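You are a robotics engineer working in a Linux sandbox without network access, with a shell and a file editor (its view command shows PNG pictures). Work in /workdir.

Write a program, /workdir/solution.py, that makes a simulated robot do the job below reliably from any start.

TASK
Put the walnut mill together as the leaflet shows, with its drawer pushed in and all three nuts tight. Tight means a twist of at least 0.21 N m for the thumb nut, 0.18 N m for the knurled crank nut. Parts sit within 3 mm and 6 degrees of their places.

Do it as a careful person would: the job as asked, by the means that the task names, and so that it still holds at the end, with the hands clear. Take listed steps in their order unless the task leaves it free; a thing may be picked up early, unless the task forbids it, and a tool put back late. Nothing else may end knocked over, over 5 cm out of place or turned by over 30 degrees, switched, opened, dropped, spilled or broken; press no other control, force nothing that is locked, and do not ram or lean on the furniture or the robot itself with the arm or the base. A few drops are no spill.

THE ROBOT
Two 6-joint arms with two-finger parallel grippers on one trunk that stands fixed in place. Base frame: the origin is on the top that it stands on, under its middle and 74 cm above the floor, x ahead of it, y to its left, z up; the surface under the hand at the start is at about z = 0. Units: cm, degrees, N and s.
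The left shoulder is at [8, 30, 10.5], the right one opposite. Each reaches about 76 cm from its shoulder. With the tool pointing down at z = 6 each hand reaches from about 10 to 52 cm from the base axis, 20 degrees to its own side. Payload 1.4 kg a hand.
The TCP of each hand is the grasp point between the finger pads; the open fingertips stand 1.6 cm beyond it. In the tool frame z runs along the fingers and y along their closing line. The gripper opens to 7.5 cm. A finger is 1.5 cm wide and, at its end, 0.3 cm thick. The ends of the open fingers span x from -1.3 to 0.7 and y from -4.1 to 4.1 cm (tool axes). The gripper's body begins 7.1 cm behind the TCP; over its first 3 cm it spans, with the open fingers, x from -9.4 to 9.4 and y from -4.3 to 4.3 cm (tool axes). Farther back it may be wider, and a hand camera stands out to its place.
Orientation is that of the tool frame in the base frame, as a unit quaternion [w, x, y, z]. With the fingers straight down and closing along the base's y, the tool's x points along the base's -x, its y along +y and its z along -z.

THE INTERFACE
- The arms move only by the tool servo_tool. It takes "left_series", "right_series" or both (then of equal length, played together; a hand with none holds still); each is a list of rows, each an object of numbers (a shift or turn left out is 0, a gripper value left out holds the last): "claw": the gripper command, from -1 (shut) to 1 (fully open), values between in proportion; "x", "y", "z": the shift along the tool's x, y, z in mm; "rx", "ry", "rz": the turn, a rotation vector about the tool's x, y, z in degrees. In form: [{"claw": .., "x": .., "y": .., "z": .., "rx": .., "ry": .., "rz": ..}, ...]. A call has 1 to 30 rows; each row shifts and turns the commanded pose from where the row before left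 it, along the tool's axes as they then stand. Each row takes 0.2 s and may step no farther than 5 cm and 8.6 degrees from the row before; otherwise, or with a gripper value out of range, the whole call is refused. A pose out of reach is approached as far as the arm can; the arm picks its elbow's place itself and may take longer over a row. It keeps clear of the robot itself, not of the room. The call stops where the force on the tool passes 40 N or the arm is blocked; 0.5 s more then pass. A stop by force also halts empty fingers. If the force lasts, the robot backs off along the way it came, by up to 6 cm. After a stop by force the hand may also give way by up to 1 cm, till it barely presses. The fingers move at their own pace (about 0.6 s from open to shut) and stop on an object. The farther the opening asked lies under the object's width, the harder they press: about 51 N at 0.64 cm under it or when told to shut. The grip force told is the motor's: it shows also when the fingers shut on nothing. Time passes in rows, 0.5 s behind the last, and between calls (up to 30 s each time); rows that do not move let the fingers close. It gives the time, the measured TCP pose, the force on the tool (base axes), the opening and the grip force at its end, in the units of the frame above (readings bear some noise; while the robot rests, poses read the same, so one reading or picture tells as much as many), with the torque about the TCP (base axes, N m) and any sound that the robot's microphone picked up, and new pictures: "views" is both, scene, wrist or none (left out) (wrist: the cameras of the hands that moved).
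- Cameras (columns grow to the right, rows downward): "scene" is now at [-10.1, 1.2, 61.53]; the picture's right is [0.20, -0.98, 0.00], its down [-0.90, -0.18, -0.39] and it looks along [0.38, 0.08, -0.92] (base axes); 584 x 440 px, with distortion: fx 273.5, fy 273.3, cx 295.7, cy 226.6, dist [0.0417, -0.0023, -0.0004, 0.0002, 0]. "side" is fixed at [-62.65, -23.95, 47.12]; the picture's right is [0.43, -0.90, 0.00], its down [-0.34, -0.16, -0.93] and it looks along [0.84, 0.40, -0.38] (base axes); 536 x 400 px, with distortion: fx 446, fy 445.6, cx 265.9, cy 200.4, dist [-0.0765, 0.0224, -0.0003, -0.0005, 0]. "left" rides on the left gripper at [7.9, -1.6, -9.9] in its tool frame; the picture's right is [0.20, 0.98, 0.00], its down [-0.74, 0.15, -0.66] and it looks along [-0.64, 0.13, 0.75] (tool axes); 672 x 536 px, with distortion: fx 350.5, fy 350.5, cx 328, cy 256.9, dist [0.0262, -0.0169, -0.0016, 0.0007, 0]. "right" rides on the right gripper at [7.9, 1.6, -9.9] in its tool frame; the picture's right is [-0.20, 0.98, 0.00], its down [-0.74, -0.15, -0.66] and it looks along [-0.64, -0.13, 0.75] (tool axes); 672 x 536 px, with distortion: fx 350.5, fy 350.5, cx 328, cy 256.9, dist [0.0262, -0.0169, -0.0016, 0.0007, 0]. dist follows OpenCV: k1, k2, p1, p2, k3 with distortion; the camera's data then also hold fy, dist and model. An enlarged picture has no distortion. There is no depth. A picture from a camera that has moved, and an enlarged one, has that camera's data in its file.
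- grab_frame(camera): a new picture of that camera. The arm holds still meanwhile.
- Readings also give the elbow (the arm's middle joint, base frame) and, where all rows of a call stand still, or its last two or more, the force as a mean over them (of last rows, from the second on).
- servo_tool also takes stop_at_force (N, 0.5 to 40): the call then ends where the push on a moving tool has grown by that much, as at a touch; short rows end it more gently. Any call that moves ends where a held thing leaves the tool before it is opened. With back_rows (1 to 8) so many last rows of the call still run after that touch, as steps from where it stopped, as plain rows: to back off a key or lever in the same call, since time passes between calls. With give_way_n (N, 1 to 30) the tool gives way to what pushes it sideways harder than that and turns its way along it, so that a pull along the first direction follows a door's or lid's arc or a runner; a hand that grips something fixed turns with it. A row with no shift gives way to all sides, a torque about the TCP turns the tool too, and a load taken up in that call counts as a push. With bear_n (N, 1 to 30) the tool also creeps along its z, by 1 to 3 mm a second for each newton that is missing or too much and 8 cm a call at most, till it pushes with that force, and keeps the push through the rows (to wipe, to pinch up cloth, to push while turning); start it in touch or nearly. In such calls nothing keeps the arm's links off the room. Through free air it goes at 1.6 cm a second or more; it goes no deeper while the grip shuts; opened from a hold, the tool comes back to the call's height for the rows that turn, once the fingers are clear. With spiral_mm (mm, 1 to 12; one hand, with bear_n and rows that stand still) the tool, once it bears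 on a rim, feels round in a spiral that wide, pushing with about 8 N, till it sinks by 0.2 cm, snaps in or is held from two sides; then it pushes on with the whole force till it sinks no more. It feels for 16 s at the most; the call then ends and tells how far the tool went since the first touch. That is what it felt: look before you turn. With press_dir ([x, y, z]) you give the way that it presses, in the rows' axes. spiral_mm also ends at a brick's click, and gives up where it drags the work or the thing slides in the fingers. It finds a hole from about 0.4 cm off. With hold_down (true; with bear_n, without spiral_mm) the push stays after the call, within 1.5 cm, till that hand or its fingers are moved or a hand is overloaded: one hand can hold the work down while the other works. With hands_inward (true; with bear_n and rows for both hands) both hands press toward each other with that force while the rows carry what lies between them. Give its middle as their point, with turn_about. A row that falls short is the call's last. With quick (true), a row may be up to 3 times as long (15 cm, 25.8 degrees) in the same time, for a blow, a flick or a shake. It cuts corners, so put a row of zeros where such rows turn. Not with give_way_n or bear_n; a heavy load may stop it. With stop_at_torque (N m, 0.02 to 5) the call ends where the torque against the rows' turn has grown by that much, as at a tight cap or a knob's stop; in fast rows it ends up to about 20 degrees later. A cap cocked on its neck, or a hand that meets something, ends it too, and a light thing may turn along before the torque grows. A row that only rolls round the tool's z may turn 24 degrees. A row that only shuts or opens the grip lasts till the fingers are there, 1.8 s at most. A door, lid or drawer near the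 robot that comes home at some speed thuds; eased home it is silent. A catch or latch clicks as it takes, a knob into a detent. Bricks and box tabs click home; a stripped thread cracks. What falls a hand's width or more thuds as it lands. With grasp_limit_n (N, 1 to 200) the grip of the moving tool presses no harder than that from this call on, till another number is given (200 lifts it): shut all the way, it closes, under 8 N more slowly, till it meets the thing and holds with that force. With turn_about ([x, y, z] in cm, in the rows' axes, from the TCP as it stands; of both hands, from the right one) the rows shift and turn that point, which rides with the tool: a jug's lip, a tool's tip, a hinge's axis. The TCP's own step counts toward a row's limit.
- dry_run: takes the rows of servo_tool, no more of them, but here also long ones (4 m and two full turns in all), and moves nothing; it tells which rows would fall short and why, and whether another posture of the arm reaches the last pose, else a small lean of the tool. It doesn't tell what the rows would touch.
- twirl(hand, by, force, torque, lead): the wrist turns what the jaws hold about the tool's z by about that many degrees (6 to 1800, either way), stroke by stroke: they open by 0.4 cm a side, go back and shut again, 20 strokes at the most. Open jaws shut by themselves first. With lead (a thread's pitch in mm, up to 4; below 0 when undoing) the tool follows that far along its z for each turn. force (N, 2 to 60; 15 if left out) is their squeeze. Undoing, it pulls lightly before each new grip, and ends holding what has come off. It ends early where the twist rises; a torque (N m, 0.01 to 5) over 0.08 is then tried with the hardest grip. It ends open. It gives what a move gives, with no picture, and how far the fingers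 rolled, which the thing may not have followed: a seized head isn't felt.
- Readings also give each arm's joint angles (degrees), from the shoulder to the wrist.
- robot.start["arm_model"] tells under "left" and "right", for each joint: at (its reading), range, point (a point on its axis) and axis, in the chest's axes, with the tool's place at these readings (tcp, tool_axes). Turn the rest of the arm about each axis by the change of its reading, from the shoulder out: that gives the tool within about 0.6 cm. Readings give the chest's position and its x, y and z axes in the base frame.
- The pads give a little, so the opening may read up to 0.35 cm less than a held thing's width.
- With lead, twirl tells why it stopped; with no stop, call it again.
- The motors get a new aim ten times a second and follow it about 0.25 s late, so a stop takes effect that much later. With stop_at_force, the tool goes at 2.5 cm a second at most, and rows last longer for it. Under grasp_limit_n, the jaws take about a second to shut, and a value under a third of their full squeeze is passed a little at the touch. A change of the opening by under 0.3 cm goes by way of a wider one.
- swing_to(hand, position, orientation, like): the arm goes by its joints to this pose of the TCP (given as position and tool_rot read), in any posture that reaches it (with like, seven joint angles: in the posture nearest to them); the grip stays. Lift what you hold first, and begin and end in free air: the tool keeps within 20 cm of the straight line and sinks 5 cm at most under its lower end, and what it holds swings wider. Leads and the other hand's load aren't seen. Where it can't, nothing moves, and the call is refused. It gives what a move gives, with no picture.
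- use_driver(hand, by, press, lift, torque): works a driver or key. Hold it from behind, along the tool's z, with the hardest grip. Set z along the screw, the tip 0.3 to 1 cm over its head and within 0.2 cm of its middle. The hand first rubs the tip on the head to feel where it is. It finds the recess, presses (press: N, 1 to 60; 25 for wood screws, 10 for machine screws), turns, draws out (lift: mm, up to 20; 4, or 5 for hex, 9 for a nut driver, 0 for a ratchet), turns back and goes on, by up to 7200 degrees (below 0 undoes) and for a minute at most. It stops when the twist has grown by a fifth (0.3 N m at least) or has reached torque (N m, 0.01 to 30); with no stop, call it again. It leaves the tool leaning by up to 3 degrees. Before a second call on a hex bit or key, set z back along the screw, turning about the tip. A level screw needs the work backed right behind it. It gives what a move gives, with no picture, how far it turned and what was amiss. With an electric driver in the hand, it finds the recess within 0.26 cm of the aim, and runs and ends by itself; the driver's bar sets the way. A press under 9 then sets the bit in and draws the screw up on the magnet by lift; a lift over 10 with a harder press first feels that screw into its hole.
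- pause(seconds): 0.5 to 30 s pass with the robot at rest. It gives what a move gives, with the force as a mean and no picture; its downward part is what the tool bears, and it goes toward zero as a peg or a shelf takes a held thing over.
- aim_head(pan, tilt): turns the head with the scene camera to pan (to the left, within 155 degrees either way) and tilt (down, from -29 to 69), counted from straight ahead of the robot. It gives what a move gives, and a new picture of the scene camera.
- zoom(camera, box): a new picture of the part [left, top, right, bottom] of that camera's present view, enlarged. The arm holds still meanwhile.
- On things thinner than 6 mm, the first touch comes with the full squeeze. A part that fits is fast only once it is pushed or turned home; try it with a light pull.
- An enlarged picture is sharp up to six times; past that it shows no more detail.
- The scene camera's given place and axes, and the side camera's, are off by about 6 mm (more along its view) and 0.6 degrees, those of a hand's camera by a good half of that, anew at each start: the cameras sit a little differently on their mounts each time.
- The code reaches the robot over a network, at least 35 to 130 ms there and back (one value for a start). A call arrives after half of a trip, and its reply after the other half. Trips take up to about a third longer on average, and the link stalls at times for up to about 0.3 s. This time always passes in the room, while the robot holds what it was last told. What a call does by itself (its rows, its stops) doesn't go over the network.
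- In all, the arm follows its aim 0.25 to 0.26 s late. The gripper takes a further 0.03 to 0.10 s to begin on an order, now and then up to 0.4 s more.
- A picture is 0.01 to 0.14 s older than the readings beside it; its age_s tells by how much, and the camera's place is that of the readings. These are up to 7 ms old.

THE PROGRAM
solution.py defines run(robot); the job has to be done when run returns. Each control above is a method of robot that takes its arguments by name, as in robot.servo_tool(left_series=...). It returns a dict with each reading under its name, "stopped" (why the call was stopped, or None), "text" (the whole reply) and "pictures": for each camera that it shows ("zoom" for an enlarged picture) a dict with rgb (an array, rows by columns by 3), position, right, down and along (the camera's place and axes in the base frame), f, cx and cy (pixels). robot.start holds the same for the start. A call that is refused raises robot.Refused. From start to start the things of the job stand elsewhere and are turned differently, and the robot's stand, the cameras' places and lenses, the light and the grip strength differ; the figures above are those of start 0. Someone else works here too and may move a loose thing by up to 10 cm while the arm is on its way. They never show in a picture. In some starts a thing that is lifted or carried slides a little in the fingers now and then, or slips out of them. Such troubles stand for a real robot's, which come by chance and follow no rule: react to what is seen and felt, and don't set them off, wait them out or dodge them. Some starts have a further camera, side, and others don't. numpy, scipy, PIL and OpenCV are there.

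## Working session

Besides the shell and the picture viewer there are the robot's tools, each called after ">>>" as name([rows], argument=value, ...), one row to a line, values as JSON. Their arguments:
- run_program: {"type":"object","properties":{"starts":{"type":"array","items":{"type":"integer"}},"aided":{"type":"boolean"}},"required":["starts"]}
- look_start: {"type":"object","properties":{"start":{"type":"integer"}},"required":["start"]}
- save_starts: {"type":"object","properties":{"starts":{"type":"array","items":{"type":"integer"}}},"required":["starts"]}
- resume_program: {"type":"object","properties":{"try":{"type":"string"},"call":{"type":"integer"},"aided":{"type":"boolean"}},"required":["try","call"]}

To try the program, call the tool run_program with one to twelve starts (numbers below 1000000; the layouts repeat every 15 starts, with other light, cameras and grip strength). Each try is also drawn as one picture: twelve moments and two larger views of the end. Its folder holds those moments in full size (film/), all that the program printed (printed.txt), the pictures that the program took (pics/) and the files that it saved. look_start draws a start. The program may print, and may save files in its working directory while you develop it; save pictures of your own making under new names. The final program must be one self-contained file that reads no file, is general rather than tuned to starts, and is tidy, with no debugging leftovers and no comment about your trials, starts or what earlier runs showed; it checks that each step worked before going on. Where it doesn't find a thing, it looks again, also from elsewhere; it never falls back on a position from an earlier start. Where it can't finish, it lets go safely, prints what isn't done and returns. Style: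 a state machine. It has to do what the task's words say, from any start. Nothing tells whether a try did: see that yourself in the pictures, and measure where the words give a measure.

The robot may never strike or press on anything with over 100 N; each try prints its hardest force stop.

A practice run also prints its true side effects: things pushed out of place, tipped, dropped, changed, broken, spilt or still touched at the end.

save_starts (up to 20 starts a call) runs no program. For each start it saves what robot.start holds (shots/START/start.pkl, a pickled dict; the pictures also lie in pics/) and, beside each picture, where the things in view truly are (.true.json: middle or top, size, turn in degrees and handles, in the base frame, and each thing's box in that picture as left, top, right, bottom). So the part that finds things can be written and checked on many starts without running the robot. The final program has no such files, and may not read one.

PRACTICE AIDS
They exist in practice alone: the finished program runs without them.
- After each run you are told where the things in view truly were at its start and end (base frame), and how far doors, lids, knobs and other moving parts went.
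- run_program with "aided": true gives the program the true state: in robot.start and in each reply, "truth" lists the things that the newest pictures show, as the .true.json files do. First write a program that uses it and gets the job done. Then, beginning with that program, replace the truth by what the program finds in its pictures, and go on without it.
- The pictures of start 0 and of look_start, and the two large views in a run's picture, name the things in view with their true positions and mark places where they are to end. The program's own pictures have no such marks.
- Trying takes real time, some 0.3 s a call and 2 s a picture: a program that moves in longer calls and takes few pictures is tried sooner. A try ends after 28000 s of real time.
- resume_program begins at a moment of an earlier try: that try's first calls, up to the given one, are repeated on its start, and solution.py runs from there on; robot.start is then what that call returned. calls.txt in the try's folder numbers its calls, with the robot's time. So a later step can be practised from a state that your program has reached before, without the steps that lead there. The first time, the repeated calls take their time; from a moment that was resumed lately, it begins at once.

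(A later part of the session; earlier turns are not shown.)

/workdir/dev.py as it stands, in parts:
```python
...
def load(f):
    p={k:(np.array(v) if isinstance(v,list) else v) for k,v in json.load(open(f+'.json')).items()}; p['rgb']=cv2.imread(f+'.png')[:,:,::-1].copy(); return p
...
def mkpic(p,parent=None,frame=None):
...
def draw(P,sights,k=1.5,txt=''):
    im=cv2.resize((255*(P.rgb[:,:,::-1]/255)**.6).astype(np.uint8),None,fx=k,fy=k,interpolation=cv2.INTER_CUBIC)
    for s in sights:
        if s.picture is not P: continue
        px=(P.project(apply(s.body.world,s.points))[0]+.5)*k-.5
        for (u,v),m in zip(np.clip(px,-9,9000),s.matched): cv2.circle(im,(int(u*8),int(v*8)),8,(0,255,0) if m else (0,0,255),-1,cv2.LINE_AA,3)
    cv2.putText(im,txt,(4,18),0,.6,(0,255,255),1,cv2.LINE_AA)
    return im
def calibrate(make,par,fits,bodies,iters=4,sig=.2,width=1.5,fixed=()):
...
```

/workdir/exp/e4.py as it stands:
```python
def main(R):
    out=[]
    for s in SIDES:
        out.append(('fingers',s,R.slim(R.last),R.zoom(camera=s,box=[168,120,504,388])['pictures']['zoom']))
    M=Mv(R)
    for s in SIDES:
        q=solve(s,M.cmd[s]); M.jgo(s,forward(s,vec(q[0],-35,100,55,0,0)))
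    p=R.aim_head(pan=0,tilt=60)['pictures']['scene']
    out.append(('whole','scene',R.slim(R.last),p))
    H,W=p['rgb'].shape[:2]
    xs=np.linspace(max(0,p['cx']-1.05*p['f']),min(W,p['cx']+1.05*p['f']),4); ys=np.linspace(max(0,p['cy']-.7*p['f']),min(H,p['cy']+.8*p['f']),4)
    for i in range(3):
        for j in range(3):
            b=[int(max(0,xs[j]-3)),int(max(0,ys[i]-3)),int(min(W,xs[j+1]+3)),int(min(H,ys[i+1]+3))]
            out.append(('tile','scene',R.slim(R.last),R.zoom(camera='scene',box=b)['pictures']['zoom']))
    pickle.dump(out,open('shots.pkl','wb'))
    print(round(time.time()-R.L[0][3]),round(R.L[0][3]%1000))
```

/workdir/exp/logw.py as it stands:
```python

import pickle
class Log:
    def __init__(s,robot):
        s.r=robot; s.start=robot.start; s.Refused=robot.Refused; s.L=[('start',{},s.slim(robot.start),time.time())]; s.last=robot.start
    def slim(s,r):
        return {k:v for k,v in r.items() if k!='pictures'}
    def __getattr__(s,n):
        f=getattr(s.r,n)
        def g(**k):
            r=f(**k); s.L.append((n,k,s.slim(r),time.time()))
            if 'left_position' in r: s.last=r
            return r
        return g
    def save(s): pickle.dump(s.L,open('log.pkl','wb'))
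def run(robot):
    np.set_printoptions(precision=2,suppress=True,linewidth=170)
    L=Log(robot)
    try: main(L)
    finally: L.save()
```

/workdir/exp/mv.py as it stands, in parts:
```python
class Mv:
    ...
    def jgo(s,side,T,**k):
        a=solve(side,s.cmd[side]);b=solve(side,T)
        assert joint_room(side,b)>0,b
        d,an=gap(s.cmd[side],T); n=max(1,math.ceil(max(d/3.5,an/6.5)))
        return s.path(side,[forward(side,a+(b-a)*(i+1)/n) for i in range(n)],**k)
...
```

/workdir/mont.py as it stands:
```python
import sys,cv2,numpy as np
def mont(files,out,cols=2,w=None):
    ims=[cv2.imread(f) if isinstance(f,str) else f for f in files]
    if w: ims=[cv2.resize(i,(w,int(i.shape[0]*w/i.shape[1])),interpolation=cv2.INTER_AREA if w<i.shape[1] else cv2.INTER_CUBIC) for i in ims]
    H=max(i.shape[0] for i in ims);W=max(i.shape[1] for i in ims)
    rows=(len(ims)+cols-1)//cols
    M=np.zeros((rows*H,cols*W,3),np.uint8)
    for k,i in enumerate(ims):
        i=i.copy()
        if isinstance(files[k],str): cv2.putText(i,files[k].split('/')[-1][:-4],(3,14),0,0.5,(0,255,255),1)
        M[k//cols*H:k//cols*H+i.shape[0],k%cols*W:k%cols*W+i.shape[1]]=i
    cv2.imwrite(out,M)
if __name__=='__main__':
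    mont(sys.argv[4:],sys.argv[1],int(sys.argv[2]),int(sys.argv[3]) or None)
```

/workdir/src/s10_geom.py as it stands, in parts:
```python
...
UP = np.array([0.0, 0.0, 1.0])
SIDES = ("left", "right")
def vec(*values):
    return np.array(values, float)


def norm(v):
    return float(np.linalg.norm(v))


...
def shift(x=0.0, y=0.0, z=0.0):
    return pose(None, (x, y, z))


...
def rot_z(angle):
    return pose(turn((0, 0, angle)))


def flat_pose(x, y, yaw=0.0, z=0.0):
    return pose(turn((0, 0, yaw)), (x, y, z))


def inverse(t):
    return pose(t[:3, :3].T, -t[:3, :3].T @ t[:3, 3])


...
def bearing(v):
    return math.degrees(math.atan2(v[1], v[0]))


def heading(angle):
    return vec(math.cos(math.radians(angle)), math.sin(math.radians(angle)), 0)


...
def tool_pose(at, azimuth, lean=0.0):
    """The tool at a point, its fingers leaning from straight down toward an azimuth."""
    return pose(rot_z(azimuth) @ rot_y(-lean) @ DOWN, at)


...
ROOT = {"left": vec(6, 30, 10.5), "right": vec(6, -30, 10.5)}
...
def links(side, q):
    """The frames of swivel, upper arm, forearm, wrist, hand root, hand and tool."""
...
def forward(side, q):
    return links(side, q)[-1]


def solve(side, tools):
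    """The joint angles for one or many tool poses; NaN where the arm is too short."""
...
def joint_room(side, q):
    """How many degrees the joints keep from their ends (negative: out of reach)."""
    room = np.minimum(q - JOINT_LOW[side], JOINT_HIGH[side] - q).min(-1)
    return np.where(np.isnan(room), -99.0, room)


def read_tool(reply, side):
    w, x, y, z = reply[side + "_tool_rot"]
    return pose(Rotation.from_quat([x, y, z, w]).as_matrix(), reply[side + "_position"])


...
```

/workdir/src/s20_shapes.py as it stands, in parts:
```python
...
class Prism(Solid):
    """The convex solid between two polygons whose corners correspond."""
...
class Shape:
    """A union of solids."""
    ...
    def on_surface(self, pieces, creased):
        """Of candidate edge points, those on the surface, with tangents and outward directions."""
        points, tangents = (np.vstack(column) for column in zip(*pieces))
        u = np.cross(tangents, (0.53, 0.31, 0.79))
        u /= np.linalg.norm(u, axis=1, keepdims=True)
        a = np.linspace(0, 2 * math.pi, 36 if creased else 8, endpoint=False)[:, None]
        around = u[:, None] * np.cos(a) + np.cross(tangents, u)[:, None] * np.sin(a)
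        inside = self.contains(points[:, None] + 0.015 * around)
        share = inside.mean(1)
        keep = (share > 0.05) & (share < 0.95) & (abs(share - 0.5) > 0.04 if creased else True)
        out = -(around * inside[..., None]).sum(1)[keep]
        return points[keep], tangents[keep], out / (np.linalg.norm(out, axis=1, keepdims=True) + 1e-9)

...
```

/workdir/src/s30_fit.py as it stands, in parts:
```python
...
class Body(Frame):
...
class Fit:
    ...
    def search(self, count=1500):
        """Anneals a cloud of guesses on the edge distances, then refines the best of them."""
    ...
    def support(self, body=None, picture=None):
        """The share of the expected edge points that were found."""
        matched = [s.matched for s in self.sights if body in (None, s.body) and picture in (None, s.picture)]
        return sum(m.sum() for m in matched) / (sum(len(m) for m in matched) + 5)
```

View /tmp/a.png

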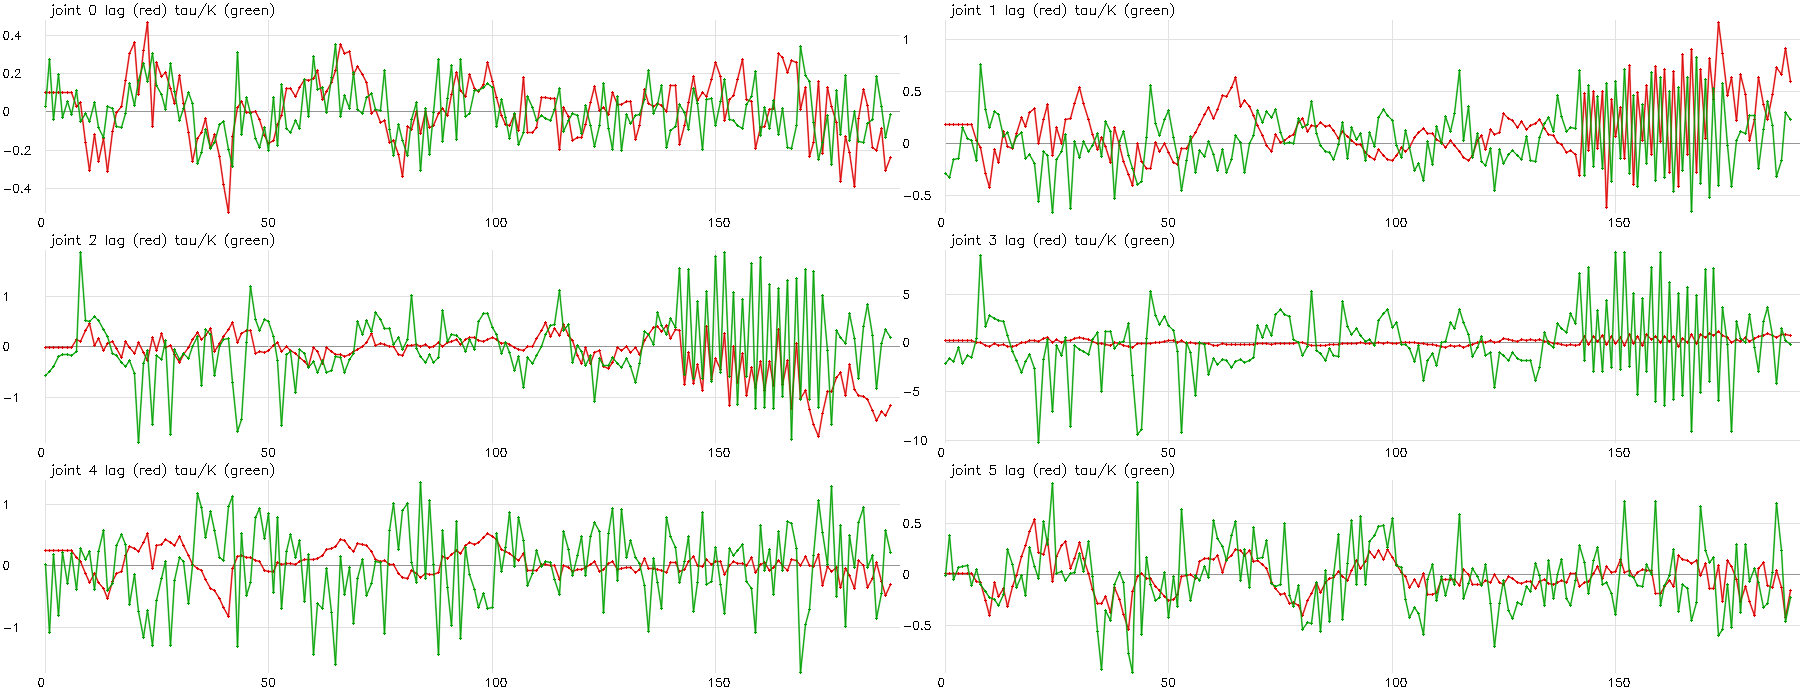

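```bash
cd /workdir && cat > /tmp/t.py <<'EOF'
exec(open('/workdir/dev.py').read())
np.set_printoptions(precision=1,formatter={'float':lambda v:'%5.1f'%v})
SS=[pickle.load(open(f'runs/010_start{n}/shots.pkl','rb')) for n in (11,26)]
for i in range(140,190):
    o=''
    for S in SS:
        t,T,r=S[i]; o+=f"{(read_tool(r,'left')[:3,3]-T[:3,3])*10}{np.array(r['left_ft_force'])[[0,2]]} {r['clock']-S[i-1][2]['clock']:.1f} | "
    print(t[:5].ljust(5),o)
for S in SS: print(np.array([r['left_torque'] for t,T,r in S]).std(0)*100)
print({l for S in SS for t,T,r in S for l in r['text'].split('\n') if not l.startswith(('left_','right_','clock','chest','head','left joints'))})
EOF
python3 /tmp/t.py
```

```text
cart2 [  0.3   0.5  -0.4][ -1.9  -2.0] 0.8 | [  0.1   0.3  -1.4][ -1.0  -1.8] 0.8 | 
cart2 [  0.3   0.5  -0.9][ -1.1  -1.3] 0.8 | [  0.3   0.6  -0.6][ -1.6  -3.1] 0.8 | 
up    [ -0.8  -0.4   0.0][ -3.2  -6.1] 0.8 | [  0.8   0.1  -0.3][ -3.9  -7.4] 0.8 | 
down  [ -0.1  -0.2   0.8][  0.8   2.3] 2.3 | [ -0.7   0.3   0.1][  3.1   3.5] 2.1 | 
up    [  0.5  -0.2   1.2][ -4.1  -5.8] 0.8 | [  0.2   0.5   0.2][ -4.3  -7.6] 0.8 | 
down  [  0.4   0.4   0.7][  1.8   2.3] 2.2 | [ -0.3   0.4  -1.3][  1.6   0.0] 2.2 | 
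up    [  0.2   0.3   2.0][ -1.5  -4.0] 0.8 | [  0.3   0.7  -0.4][ -2.8  -1.9] 0.8 | 
down  [  0.1   0.5   1.2][  1.2   2.3] 2.2 | [  0.1  -0.2  -0.1][  2.3   1.0] 2.2 | 
up    [ -1.4   0.7   1.0][ -1.8  -4.5] 0.8 | [  0.5  -0.8   0.0][ -3.6  -5.9] 0.7 | 
down  [  0.1   0.8   0.6][  1.1   2.7] 2.2 | [ -0.2   0.3   0.2][  3.3   5.0] 2.2 | 
up    [  1.1   0.8   1.0][ -5.1  -6.8] 0.8 | [ -0.6   1.1   0.9][ -4.9  -7.7] 0.8 | 
down  [  0.0   0.9   0.0][  1.6   1.7] 2.3 | [  0.3  -0.3   1.1][  1.6   1.0] 2.1 | 
up    [  0.3   0.1  -0.3][ -4.3  -7.2] 0.8 | [  0.9  -0.5   1.6][ -1.4  -2.7] 0.8 | 
down  [  1.0   0.0   1.6][  1.0   2.2] 2.2 | [  0.1   0.0   1.2][  0.9   1.3] 2.2 | 
up    [ -0.8   0.5   1.9][ -2.5  -4.2] 0.8 | [  1.0   0.2   1.5][ -5.4  -6.9] 0.8 | 
down  [  0.4   0.7   0.6][  2.7   4.2] 2.2 | [  0.0  -0.3   1.0][  1.4   1.8] 2.1 | 
up    [  1.9   0.7   1.1][ -2.4  -3.6] 0.8 | [  0.5   0.0   2.1][ -3.0  -3.1] 1.0 | 
down  [  0.2   0.3   1.4][  1.6   2.0] 2.2 | [ -0.1   0.6   1.6][  1.8   1.8] 2.2 | 
up    [ -0.7   0.2   2.2][ -3.7  -6.5] 0.8 | [ -0.1  -0.3   2.9][ -4.1  -7.0] 0.8 | 
downf [  0.7  -1.1   0.1][  3.9   4.4] 0.8 | [  0.0  -0.5   1.0][  2.2   3.7] 0.8 | 
up    [  0.1  -0.7   1.4][ -4.9  -6.6] 0.8 | [ -0.5  -0.4   1.4][ -2.2  -6.2] 0.7 | 
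downf [  0.6  -0.9   0.4][  3.6   4.1] 0.9 | [ -0.6  -0.6   0.2][  2.1   3.2] 0.8 | 
up    [ -0.7   0.5   2.6][ -3.1  -4.6] 0.8 | [  0.1  -0.4   1.6][ -2.3  -4.1] 0.8 | 
downf [  0.8  -0.2   0.1][  3.1   4.4] 0.8 | [  0.3  -0.6  -0.3][  3.8   5.0] 0.8 | 
up    [  0.1   1.5   0.6][ -2.6  -4.6] 0.8 | [  0.4   0.0   1.8][ -4.0  -5.4] 0.8 | 
downf [  2.3   0.8  -0.6][  3.0   3.3] 0.8 | [  0.0   0.1   1.2][  4.1   4.6] 0.8 | 
up    [  0.7   1.2   2.0][ -2.9  -5.3] 0.8 | [  0.2  -0.5   1.9][ -2.5  -4.4] 0.8 | 
downf [  1.7   0.6   1.2][  4.3   6.5] 0.9 | [  0.5  -1.3   1.0][  4.6   6.7] 0.8 | 
up    [ -0.1   1.3   1.1][ -1.9  -5.7] 0.8 | [  0.7  -0.1   1.9][ -0.2  -2.8] 0.7 | 
downf [  0.5  -0.1   1.0][  3.2   3.7] 0.8 | [ -0.2  -0.4   0.9][  5.4   6.3] 0.9 | 
up    [ -0.2   0.4   3.7][ -3.4  -5.9] 0.8 | [  0.7   0.3   0.7][ -3.9  -6.8] 0.8 | 
downf [  0.3  -1.5   1.6][  2.1   4.2] 0.8 | [  1.9  -0.2   0.7][  4.4   4.8] 0.8 | 
up    [  0.4  -1.1   5.1][ -4.0  -5.7] 0.8 | [  0.3   0.7   0.6][ -6.5  -7.3] 0.7 | 
downf [  2.1  -0.4   2.6][  2.7   4.3] 0.8 | [  1.2   0.6  -0.2][  2.3   3.7] 0.8 | 
off   [  1.5  -0.9   2.0][ -1.8  -4.1] 0.9 | [  0.6   1.0  -0.7][ -0.5  -3.6] 0.8 | 
dithe [  1.2   0.4   2.0][  0.1   0.3] 4.2 | [  0.9  -0.5   2.5][  0.5   0.1] 4.2 | 
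off   [  3.0  -0.6   1.9][  4.1   4.9] 0.8 | [  3.2   0.0   3.2][  0.5   1.0] 0.8 | 
dithe [  0.4  -0.4   1.8][ -1.1  -0.9] 4.2 | [  0.9   0.2   2.2][  0.9   0.8] 4.2 | 
off   [  1.6  -1.6  -0.4][ -0.4  -0.9] 0.8 | [  2.5  -1.1   0.7][ -0.3  -1.0] 0.8 | 
dithe [  0.7  -0.9   2.3][  0.5  -0.3] 4.2 | [  0.1  -0.5   2.4][ -0.9   0.4] 4.2 | 
off   [ -0.0  -0.9   1.6][ -1.8  -2.6] 0.8 | [  0.6  -0.5   2.0][ -1.8  -2.4] 0.7 | 
dithe [ -0.0  -1.3   2.9][  0.7  -1.0] 4.2 | [  0.1   0.5   2.2][ -0.8  -0.8] 4.2 | 
off   [  1.0  -0.8   1.5][  1.2   2.3] 0.8 | [  0.8  -0.2   0.5][  3.0   2.7] 0.8 | 
dithe [  0.1   0.7   2.5][ -1.4  -1.4] 4.2 | [  0.7  -0.3   3.0][ -1.4  -1.0] 4.2 | 
off   [ -0.4   1.3   3.3][ -1.8  -3.0] 0.8 | [ -1.4  -0.8   4.0][  0.1   1.1] 0.7 | 
dithe [  0.6  -0.7   3.6][ -0.2  -0.9] 4.2 | [  0.6  -0.9   2.9][ -0.8  -0.2] 4.2 | 
off   [  2.1  -2.0   3.9][  2.4   2.7] 0.9 | [  2.5  -1.4   3.4][  1.9   2.0] 0.8 | 
dithe [  1.1  -0.2   2.7][ -1.2   0.1] 4.2 | [  1.4  -0.9   2.9][ -0.4  -0.8] 4.2 | 
off   [  1.3  -0.8   1.8][ -0.1  -1.8] 0.8 | [  1.8  -1.0   0.7][  0.3  -2.0] 0.8 | 
dithe [  0.6  -0.7   2.5][  0.4  -1.0] 4.2 | [  1.0  -1.2   3.5][ -0.5   0.2] 4.1 | 
[  3.0   5.7   3.8]
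[  3.0   5.8   3.9]
set()
```

```bash
cd /workdir && sed -i 's/abs(share - 0.5) > 0.04/abs(share - 0.5) > 0.09/' src/s20_shapes.py && cat > keep/c3.py <<'EOF'
exec(open('/workdir/dev.py').read())
def make(a0,a1,a2,b0,b1,b2,t0,t1,t2,i0,i1,i2,z0,z1,z2,c0,c1,c2,j1,j2):
    secs=[(z0,a0,b0,c0,i0,i0,t0),(z1,a1,b1,c1,i1,j1,t1),(z2,a2,b2,c2,i2,j2,t2)]
    out=[]
    for s in (1,-1):
        P=[[(a,s*(3.75+i),z),(b,s*(3.75+j),z),(b,s*(3.75+t),z),(c,s*(3.75+t),z)] for z,a,b,c,i,j,t in secs]
        out+=[Prism(P[0],P[1]),Prism(P[1],P[2])]
    return Shape(*out)
par=dict(a0=.5,a1=.4,a2=0.,c0=.5,c1=.4,c2=0.,b0=-.75,b1=-3.2,b2=-7.9,t0=.3,t1=.85,t2=2.8,i0=0,i1=.14,i2=.7,j1=.14,j2=.7,z0=1.6,z1=-.9,z2=-4.6)
B=Body(make(**par)); fits=[]; SP=[.2,.2,.3,.15,.15,.15]
for n in range(15):
    d=pickle.load(open(f'shots/{n}/start.pkl','rb'))
    for s in SIDES:
        P=mkpic(d['pictures'][s]); P.camera.local=inverse(read_tool(d,s))@P.camera.local; P.masked[350:]=1
        pairs=[(P,B)]
        try:
            z=pickle.load(open(f'runs/009_start{n}/shots.pkl','rb'))[SIDES.index(s)][3]; pairs.append((mkpic(z,frame=P.camera),B))
        except FileNotFoundError: continue
        fits.append(Fit(pairs,{P.camera:SP}).search())
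for k in range(2): calibrate(make,par,fits,[B],iters=3,width=3-1.5*k,sig=.4,fixed=('z2','z0'))
X=np.array([F.state*SP for F in fits]); print(X[::2].mean(0),X[1::2].mean(0),X.std(0),np.array([F.support() for F in fits]))
print(np.array([F.pairs[0][0].camera.local[:3,3] for F in fits[::2]]).T, np.array([F.first[F.pairs[0][0].camera][:3,3] for F in fits[::2]]).T,sep='\n')
ims=[draw(F.pairs[k][0],F.sights if k else [],1.3) for F in fits[2:4] for k in (0,1)]
mont(ims,'/tmp/a.png',2)
EOF
python3 keep/c3.py
```

```text
a0=0.280(29), a1=0.374(29), a2=-0.002(29), c0=0.348(34), c1=0.266(29), c2=0.105(29), b0=-0.832(31), b1=-3.135(30), b2=-7.135(78), t0=0.136(12), t1=0.652(16), t2=2.376(22), i0=-0.126(7), i1=-0.066(11), i2=0.457(15), j1=-0.031(10), j2=0.372(18), z1=-0.910(20)
a0=0.406(29), a1=0.464(29), a2=0.103(30), c0=0.450(33), c1=0.415(29), c2=0.308(30), b0=-0.717(31), b1=-2.998(30), b2=-6.644(80), t0=0.115(12), t1=0.601(16), t2=2.243(23), i0=-0.147(7), i1=-0.085(12), i2=0.437(16), j1=-0.061(11), j2=0.265(19), z1=-0.939(20)
[-0.04 -0.07  0.55 -0.02  0.06  0.22] [ 0.02  0.02  0.46 -0.04 -0.05 -0.25] [0.18 0.16 0.4  0.09 0.12 0.28] [0.75 0.77 0.84 0.88 0.91 0.87 0.87 0.7  0.79 0.84 0.86 0.75 0.82 0.71 0.86 0.77 0.71 0.81 0.83 0.79 0.86 0.88 0.84 0.78]
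[[  7.03   7.98   7.35   7.19   7.45   7.55   7.76   7.58   7.55   7.74   7.72   7.6 ]
 [ -1.65  -1.37  -1.65  -1.43  -1.18  -1.83  -1.9   -1.19  -1.7   -1.88  -1.53  -1.72]
 [ -9.15 -10.04  -9.37  -9.28  -9.51  -9.91  -9.82  -9.5   -9.48  -9.64  -9.51  -9.39]]
[[  7.91   7.55   7.87   7.87   7.88   7.83   7.92   7.87   7.84   7.93   7.9    7.86]
 [ -1.59  -1.51  -1.6   -1.66  -1.61  -1.61  -1.67  -1.59  -1.64  -1.61  -1.58  -1.6 ]
 [-10.01  -9.56 -10.04 -10.04 -10.07 -10.08 -10.06 -10.07 -10.05 -10.03 -10.   -10.08]]
```

View /tmp/a.png

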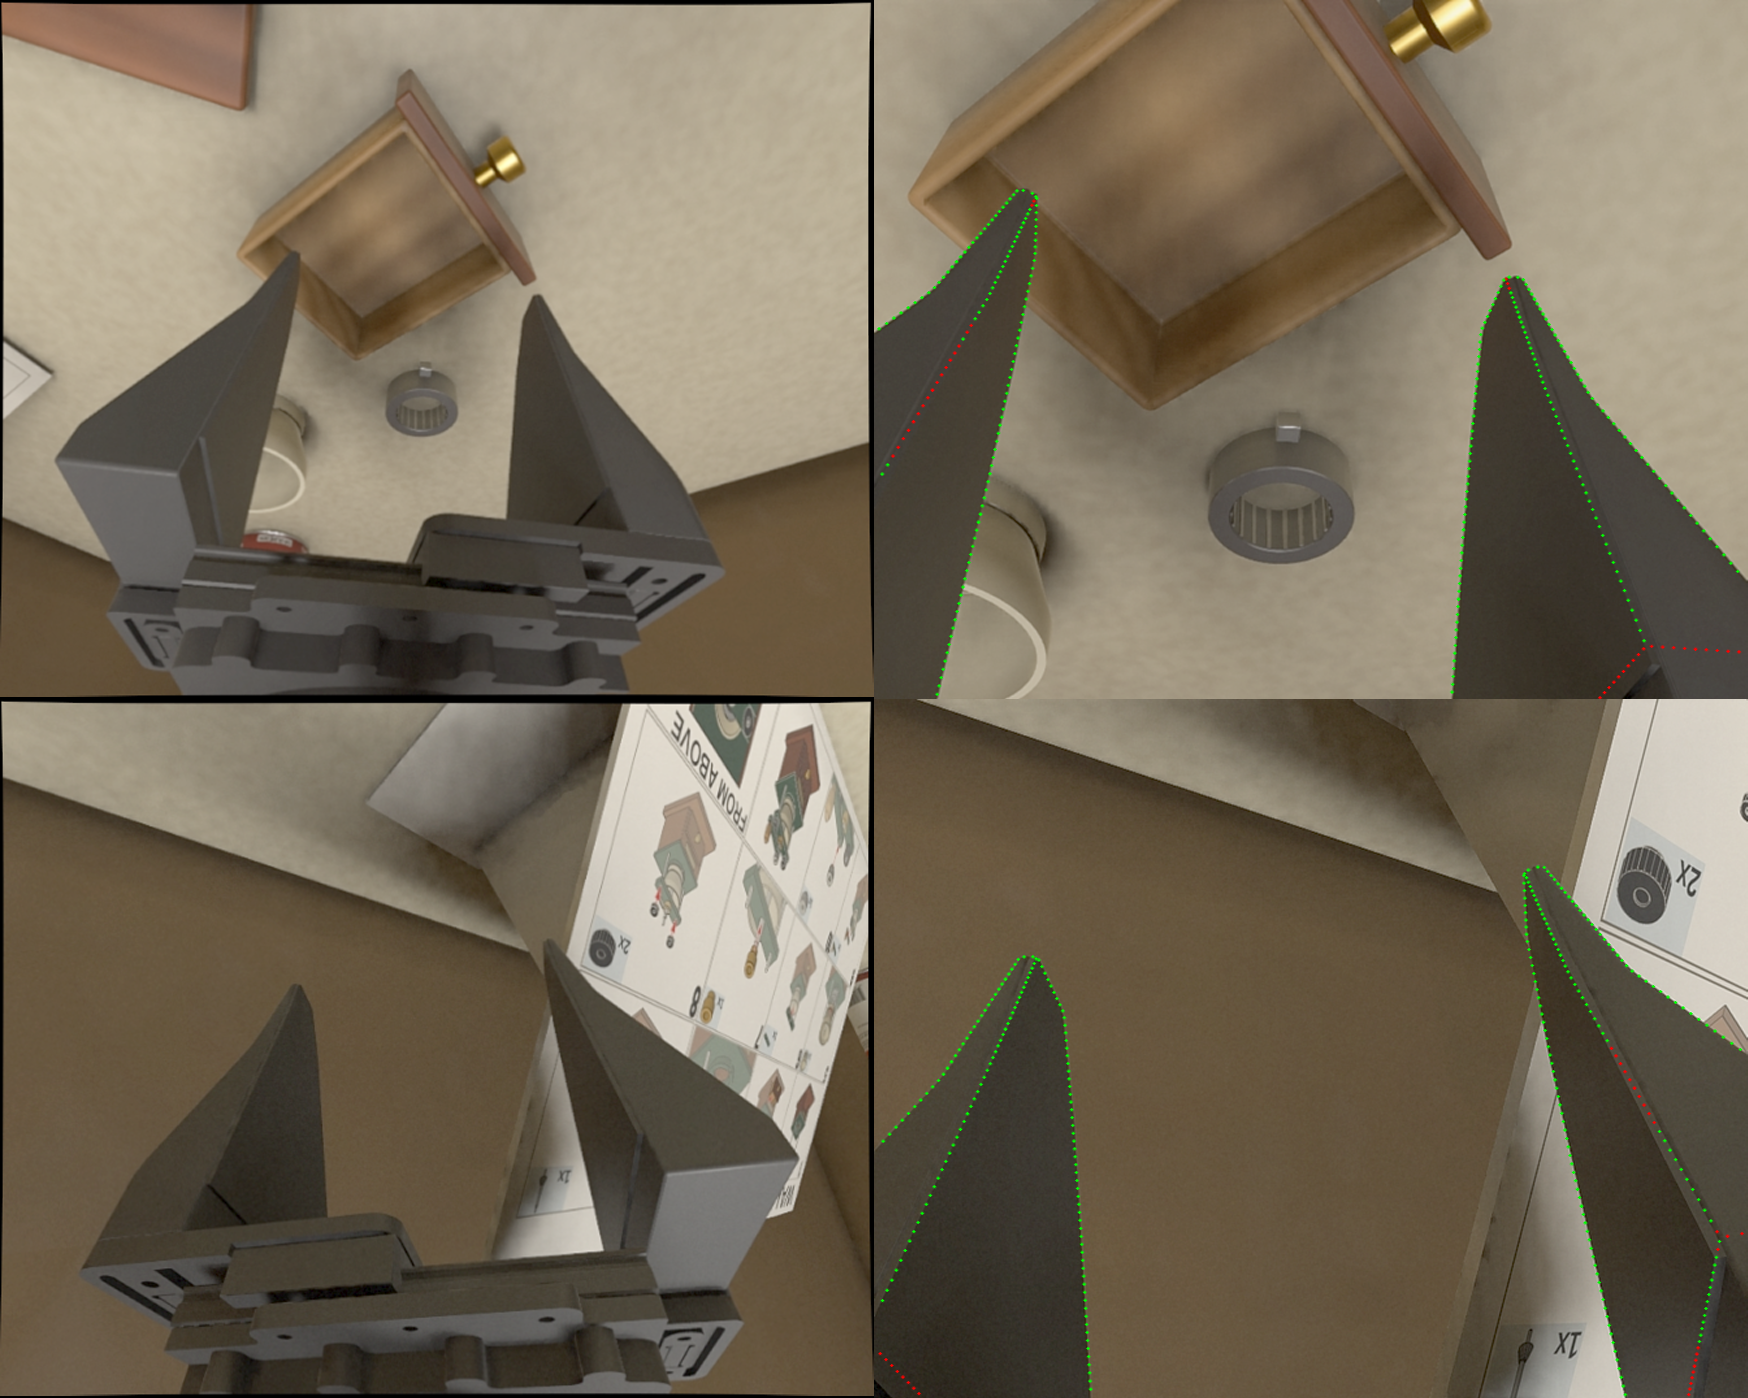

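```bash
cd /workdir && df -h . /tmp | tail -2 && cat > exp/e6.py <<'EOF'
def main(R):
    M=Mv(R); out=[]
    for s in SIDES:
        M.jgo(s,forward(s,vec(0,-35,100,55,0,0)))
    for s in SIDES:
        M.jgo(s,tool_pose((34,22 if s=='left' else -34,16),0,5))
    for c in (1,.4,-.3,-.8,-1):
        r=R.servo_tool(left_series=[{'claw':c},{},{}],right_series=[{'claw':c},{},{}])
        for s in SIDES:
            out.append(('fingers',s,R.slim(r),R.zoom(camera=s,box=[128,120,544,420])['pictures']['zoom']))
    R.servo_tool(left_series=[{'claw':1}],right_series=[{'claw':1}])
    for s in SIDES: M.jgo(s,forward(s,vec(0,-35,100,55,0,0)))
    t=[t for t in R.start['truth'] if 'base' in t['name']][0]
    axis=(flat_pose(*t['centre'][:2],t['yaw'])@shift(y=2.55))[:3,3]
    rng=np.random.default_rng(2)
    for s in SIDES:
        n=0; rad=bearing(axis-ROOT[s])
        while n<16:
            az=rad+rng.uniform(-60,60); T=tool_pose(axis-heading(az)*rng.uniform(4,14)+UP*rng.uniform(24,27),az+rng.normal()*8,rng.uniform(15,40))@rot_z(rng.normal()*20)
            q=solve(s,T); q0=solve(s,M.cmd[s])
            if joint_room(s,q)<5 or q[1]<-45 or min(forward(s,q0+(q-q0)*k/9)[2,3] for k in range(10))<23.5 or norm(links(s,q)[3][:2,3])<15 or abs(q[0]-rad)>45 or abs(q[0])>75: continue
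            M.jgo(s,T); r=R.servo_tool(**{s+'_series':[{},{}]},views='wrist'); n+=1
            out.append(('base',s,R.slim(r),r['pictures'][s]))
        M.jgo(s,forward(s,vec(rad,-35,100,55,0,0))); M.jgo(s,forward(s,vec(0,-35,100,55,0,0)))
    pickle.dump(out,open('shots.pkl','wb'))
    print(round(time.time()-R.L[0][3]),len(R.L))
EOF
cat src/s10_geom.py exp/mv.py exp/e6.py exp/logw.py > solution.py
```

```text
/dev/vda        252G  1.9G   80G   3% /
/dev/vda        252G  1.9G   80G   3% /
```

>>> run_program(starts=[11,26,41,56], aided=true)

```text
start 11: the program ran to its end; ended at 123 s after 92 calls; force stops 0; side effects: none; picture: runs/011_start11/film.png
truly, at the start (base frame, cm): walnut mill base middle [18.8, -11.2, 9.4], turned -86.0 degrees; nut drawer middle [17.6, 11.4, 2.3], turned 85.0 degrees; burr ring middle [43.6, 6.5, 1.0], turned 74.0 degrees; burr spindle middle [19.9, -28.7, 1.2], turned 51.0 degrees; mill hopper middle [34.1, 20.0, 2.7], turned -101.0 degrees; bridge bar middle [44.3, -38.4, 0.5], turned 96.0 degrees; brass bushing middle [32.4, 37.6, 1.1], turned -22.0 degrees; mill crank middle [30.2, -33.0, 2.2], turned -80.0 degrees; thumb nut middle [40.5, -3.3, 0.7], turned -21.0 degrees; thumb nut middle [42.6, -14.0, 0.7], turned -55.0 degrees; knurled crank nut middle [36.6, -15.9, 0.7], turned 4.0 degrees; spindle block middle [40.5, -23.0, 1.5], turned -90.0 degrees; cinnamon tin middle [57.0, 40.0, 6.4], turned -79.0 degrees; bag of walnuts middle [57.0, -53.0, 9.5], turned -102.0 degrees; leaflet middle [61.8, -5.3, 13.3], turned -87.0 degrees
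truly, at the end (base frame, cm): walnut mill base middle [18.8, -11.2, 9.4], turned -86.0 degrees; nut drawer middle [17.6, 11.4, 2.3], turned 85.0 degrees; burr ring middle [43.6, 6.5, 1.0], turned 74.0 degrees; burr spindle middle [19.9, -28.7, 1.2], turned 51.0 degrees; mill hopper middle [34.1, 20.0, 2.7], turned -101.0 degrees; bridge bar middle [44.3, -38.4, 0.5], turned 96.0 degrees; brass bushing middle [32.4, 37.6, 1.1], turned -22.0 degrees; mill crank middle [30.2, -33.0, 2.2], turned -80.0 degrees; thumb nut middle [40.5, -3.3, 0.7], turned -21.0 degrees; thumb nut middle [42.6, -14.0, 0.7], turned -55.0 degrees; knurled crank nut middle [36.6, -15.9, 0.7], turned 4.0 degrees; spindle block middle [40.5, -23.0, 1.5], turned -90.0 degrees; cinnamon tin middle [57.0, 40.0, 6.4], turned -79.0 degrees; bag of walnuts middle [57.0, -53.0, 9.5], turned -102.0 degrees
141 93

start 26: the program ran to its end; ended at 119 s after 92 calls; force stops 0; side effects: none; picture: runs/011_start26/film.png
truly, at the start (base frame, cm): walnut mill base middle [18.8, -11.2, 9.4], turned -86.0 degrees; nut drawer middle [17.6, 11.4, 2.3], turned 85.0 degrees; burr ring middle [43.6, 6.5, 1.0], turned 74.0 degrees; burr spindle middle [19.9, -28.7, 1.2], turned 51.0 degrees; mill hopper middle [34.1, 20.0, 2.7], turned -101.0 degrees; bridge bar middle [44.3, -38.4, 0.5], turned 96.0 degrees; brass bushing middle [32.4, 37.6, 1.1], turned -22.0 degrees; mill crank middle [30.2, -33.0, 2.2], turned -80.0 degrees; thumb nut middle [40.5, -3.3, 0.7], turned -21.0 degrees; thumb nut middle [42.6, -14.0, 0.7], turned -55.0 degrees; knurled crank nut middle [36.6, -15.9, 0.7], turned 4.0 degrees; spindle block middle [40.5, -23.0, 1.5], turned -90.0 degrees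; cinnamon tin middle [57.0, 40.0, 6.4], turned -79.0 degrees; bag of walnuts middle [57.0, -53.0, 9.5], turned -102.0 degrees; leaflet middle [61.8, -5.3, 13.3], turned -87.0 degrees
truly, at the end (base frame, cm): walnut mill base middle [18.8, -11.2, 9.4], turned -86.0 degrees; nut drawer middle [17.6, 11.4, 2.3], turned 85.0 degrees; burr ring middle [43.6, 6.5, 1.0], turned 74.0 degrees; burr spindle middle [19.9, -28.7, 1.2], turned 51.0 degrees; mill hopper middle [34.1, 20.0, 2.7], turned -101.0 degrees; bridge bar middle [44.3, -38.4, 0.5], turned 96.0 degrees; brass bushing middle [32.4, 37.6, 1.1], turned -22.0 degrees; mill crank middle [30.2, -33.0, 2.2], turned -80.0 degrees; thumb nut middle [40.5, -3.3, 0.7], turned -21.0 degrees; thumb nut middle [42.6, -14.0, 0.7], turned -55.0 degrees; knurled crank nut middle [36.6, -15.9, 0.7], turned 4.0 degrees; spindle block middle [40.5, -23.0, 1.5], turned -90.0 degrees; cinnamon tin middle [57.0, 40.0, 6.4], turned -79.0 degrees; bag of walnuts middle [57.0, -53.0, 9.5], turned -102.0 degrees
137 93

start 41: the program ran to its end; ended at 123 s after 92 calls; force stops 0; side effects: none; picture: runs/011_start41/film.png
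truly, at the start (base frame, cm): walnut mill base middle [18.8, -11.2, 9.4], turned -86.0 degrees; nut drawer middle [17.6, 11.4, 2.3], turned 85.0 degrees; burr ring middle [43.6, 6.5, 1.0], turned 74.0 degrees; burr spindle middle [19.9, -28.7, 1.2], turned 51.0 degrees; mill hopper middle [34.1, 20.0, 2.7], turned -101.0 degrees; bridge bar middle [44.3, -38.4, 0.5], turned 96.0 degrees; brass bushing middle [32.4, 37.6, 1.1], turned -22.0 degrees; mill crank middle [30.2, -33.0, 2.2], turned -80.0 degrees; thumb nut middle [40.5, -3.3, 0.7], turned -21.0 degrees; thumb nut middle [42.6, -14.0, 0.7], turned -55.0 degrees; knurled crank nut middle [36.6, -15.9, 0.7], turned 4.0 degrees; spindle block middle [40.5, -23.0, 1.5], turned -90.0 degrees; cinnamon tin middle [57.0, 40.0, 6.4], turned -79.0 degrees; bag of walnuts middle [57.0, -53.0, 9.5], turned -102.0 degrees; leaflet middle [61.8, -5.3, 13.3], turned -87.0 degrees
truly, at the end (base frame, cm): walnut mill base middle [18.8, -11.2, 9.4], turned -86.0 degrees; nut drawer middle [17.6, 11.4, 2.3], turned 85.0 degrees; burr ring middle [43.6, 6.5, 1.0], turned 74.0 degrees; burr spindle middle [19.9, -28.7, 1.2], turned 51.0 degrees; mill hopper middle [34.1, 20.0, 2.7], turned -101.0 degrees; bridge bar middle [44.3, -38.4, 0.5], turned 96.0 degrees; brass bushing middle [32.4, 37.6, 1.1], turned -22.0 degrees; mill crank middle [30.2, -33.0, 2.2], turned -80.0 degrees; thumb nut middle [40.5, -3.3, 0.7], turned -21.0 degrees; thumb nut middle [42.6, -14.0, 0.7], turned -55.0 degrees; knurled crank nut middle [36.6, -15.9, 0.7], turned 4.0 degrees; spindle block middle [40.5, -23.0, 1.5], turned -90.0 degrees; cinnamon tin middle [57.0, 40.0, 6.4], turned -79.0 degrees; bag of walnuts middle [57.0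, -53.0, 9.5], turned -102.0 degrees
139 93

start 56: the program ran to its end; ended at 126 s after 92 calls; force stops 0; side effects: none; picture: runs/011_start56/film.png
truly, at the start (base frame, cm): walnut mill base middle [18.8, -11.2, 9.4], turned -86.0 degrees; nut drawer middle [17.6, 11.4, 2.3], turned 85.0 degrees; burr ring middle [43.6, 6.5, 1.0], turned 74.0 degrees; burr spindle middle [19.9, -28.7, 1.2], turned 51.0 degrees; mill hopper middle [34.1, 20.0, 2.7], turned -101.0 degrees; bridge bar middle [44.3, -38.4, 0.5], turned 96.0 degrees; brass bushing middle [32.4, 37.6, 1.1], turned -22.0 degrees; mill crank middle [30.2, -33.0, 2.2], turned -80.0 degrees; thumb nut middle [40.5, -3.3, 0.7], turned -21.0 degrees; thumb nut middle [42.6, -14.0, 0.7], turned -55.0 degrees; knurled crank nut middle [36.6, -15.9, 0.7], turned 4.0 degrees; spindle block middle [40.5, -23.0, 1.5], turned -90.0 degrees; cinnamon tin middle [57.0, 40.0, 6.4], turned -79.0 degrees; bag of walnuts middle [57.0, -53.0, 9.5], turned -102.0 degrees; leaflet middle [61.8, -5.3, 13.3], turned -87.0 degrees
truly, at the end (base frame, cm): walnut mill base middle [18.8, -11.2, 9.4], turned -86.0 degrees; nut drawer middle [17.6, 11.4, 2.3], turned 85.0 degrees; burr ring middle [43.6, 6.5, 1.0], turned 74.0 degrees; burr spindle middle [19.9, -28.7, 1.2], turned 51.0 degrees; mill hopper middle [34.1, 20.0, 2.7], turned -101.0 degrees; bridge bar middle [44.3, -38.4, 0.5], turned 96.0 degrees; brass bushing middle [32.4, 37.6, 1.1], turned -22.0 degrees; mill crank middle [30.2, -33.0, 2.2], turned -80.0 degrees; thumb nut middle [40.5, -3.3, 0.7], turned -21.0 degrees; thumb nut middle [42.6, -14.0, 0.7], turned -55.0 degrees; knurled crank nut middle [36.6, -15.9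, 0.7], turned 4.0 degrees; spindle block middle [40.5, -23.0, 1.5], turned -90.0 degrees; cinnamon tin middle [57.0, 40.0, 6.4], turned -79.0 degrees; bag of walnuts middle [57.0, -53.0, 9.5], turned -102.0 degrees
142 93
```

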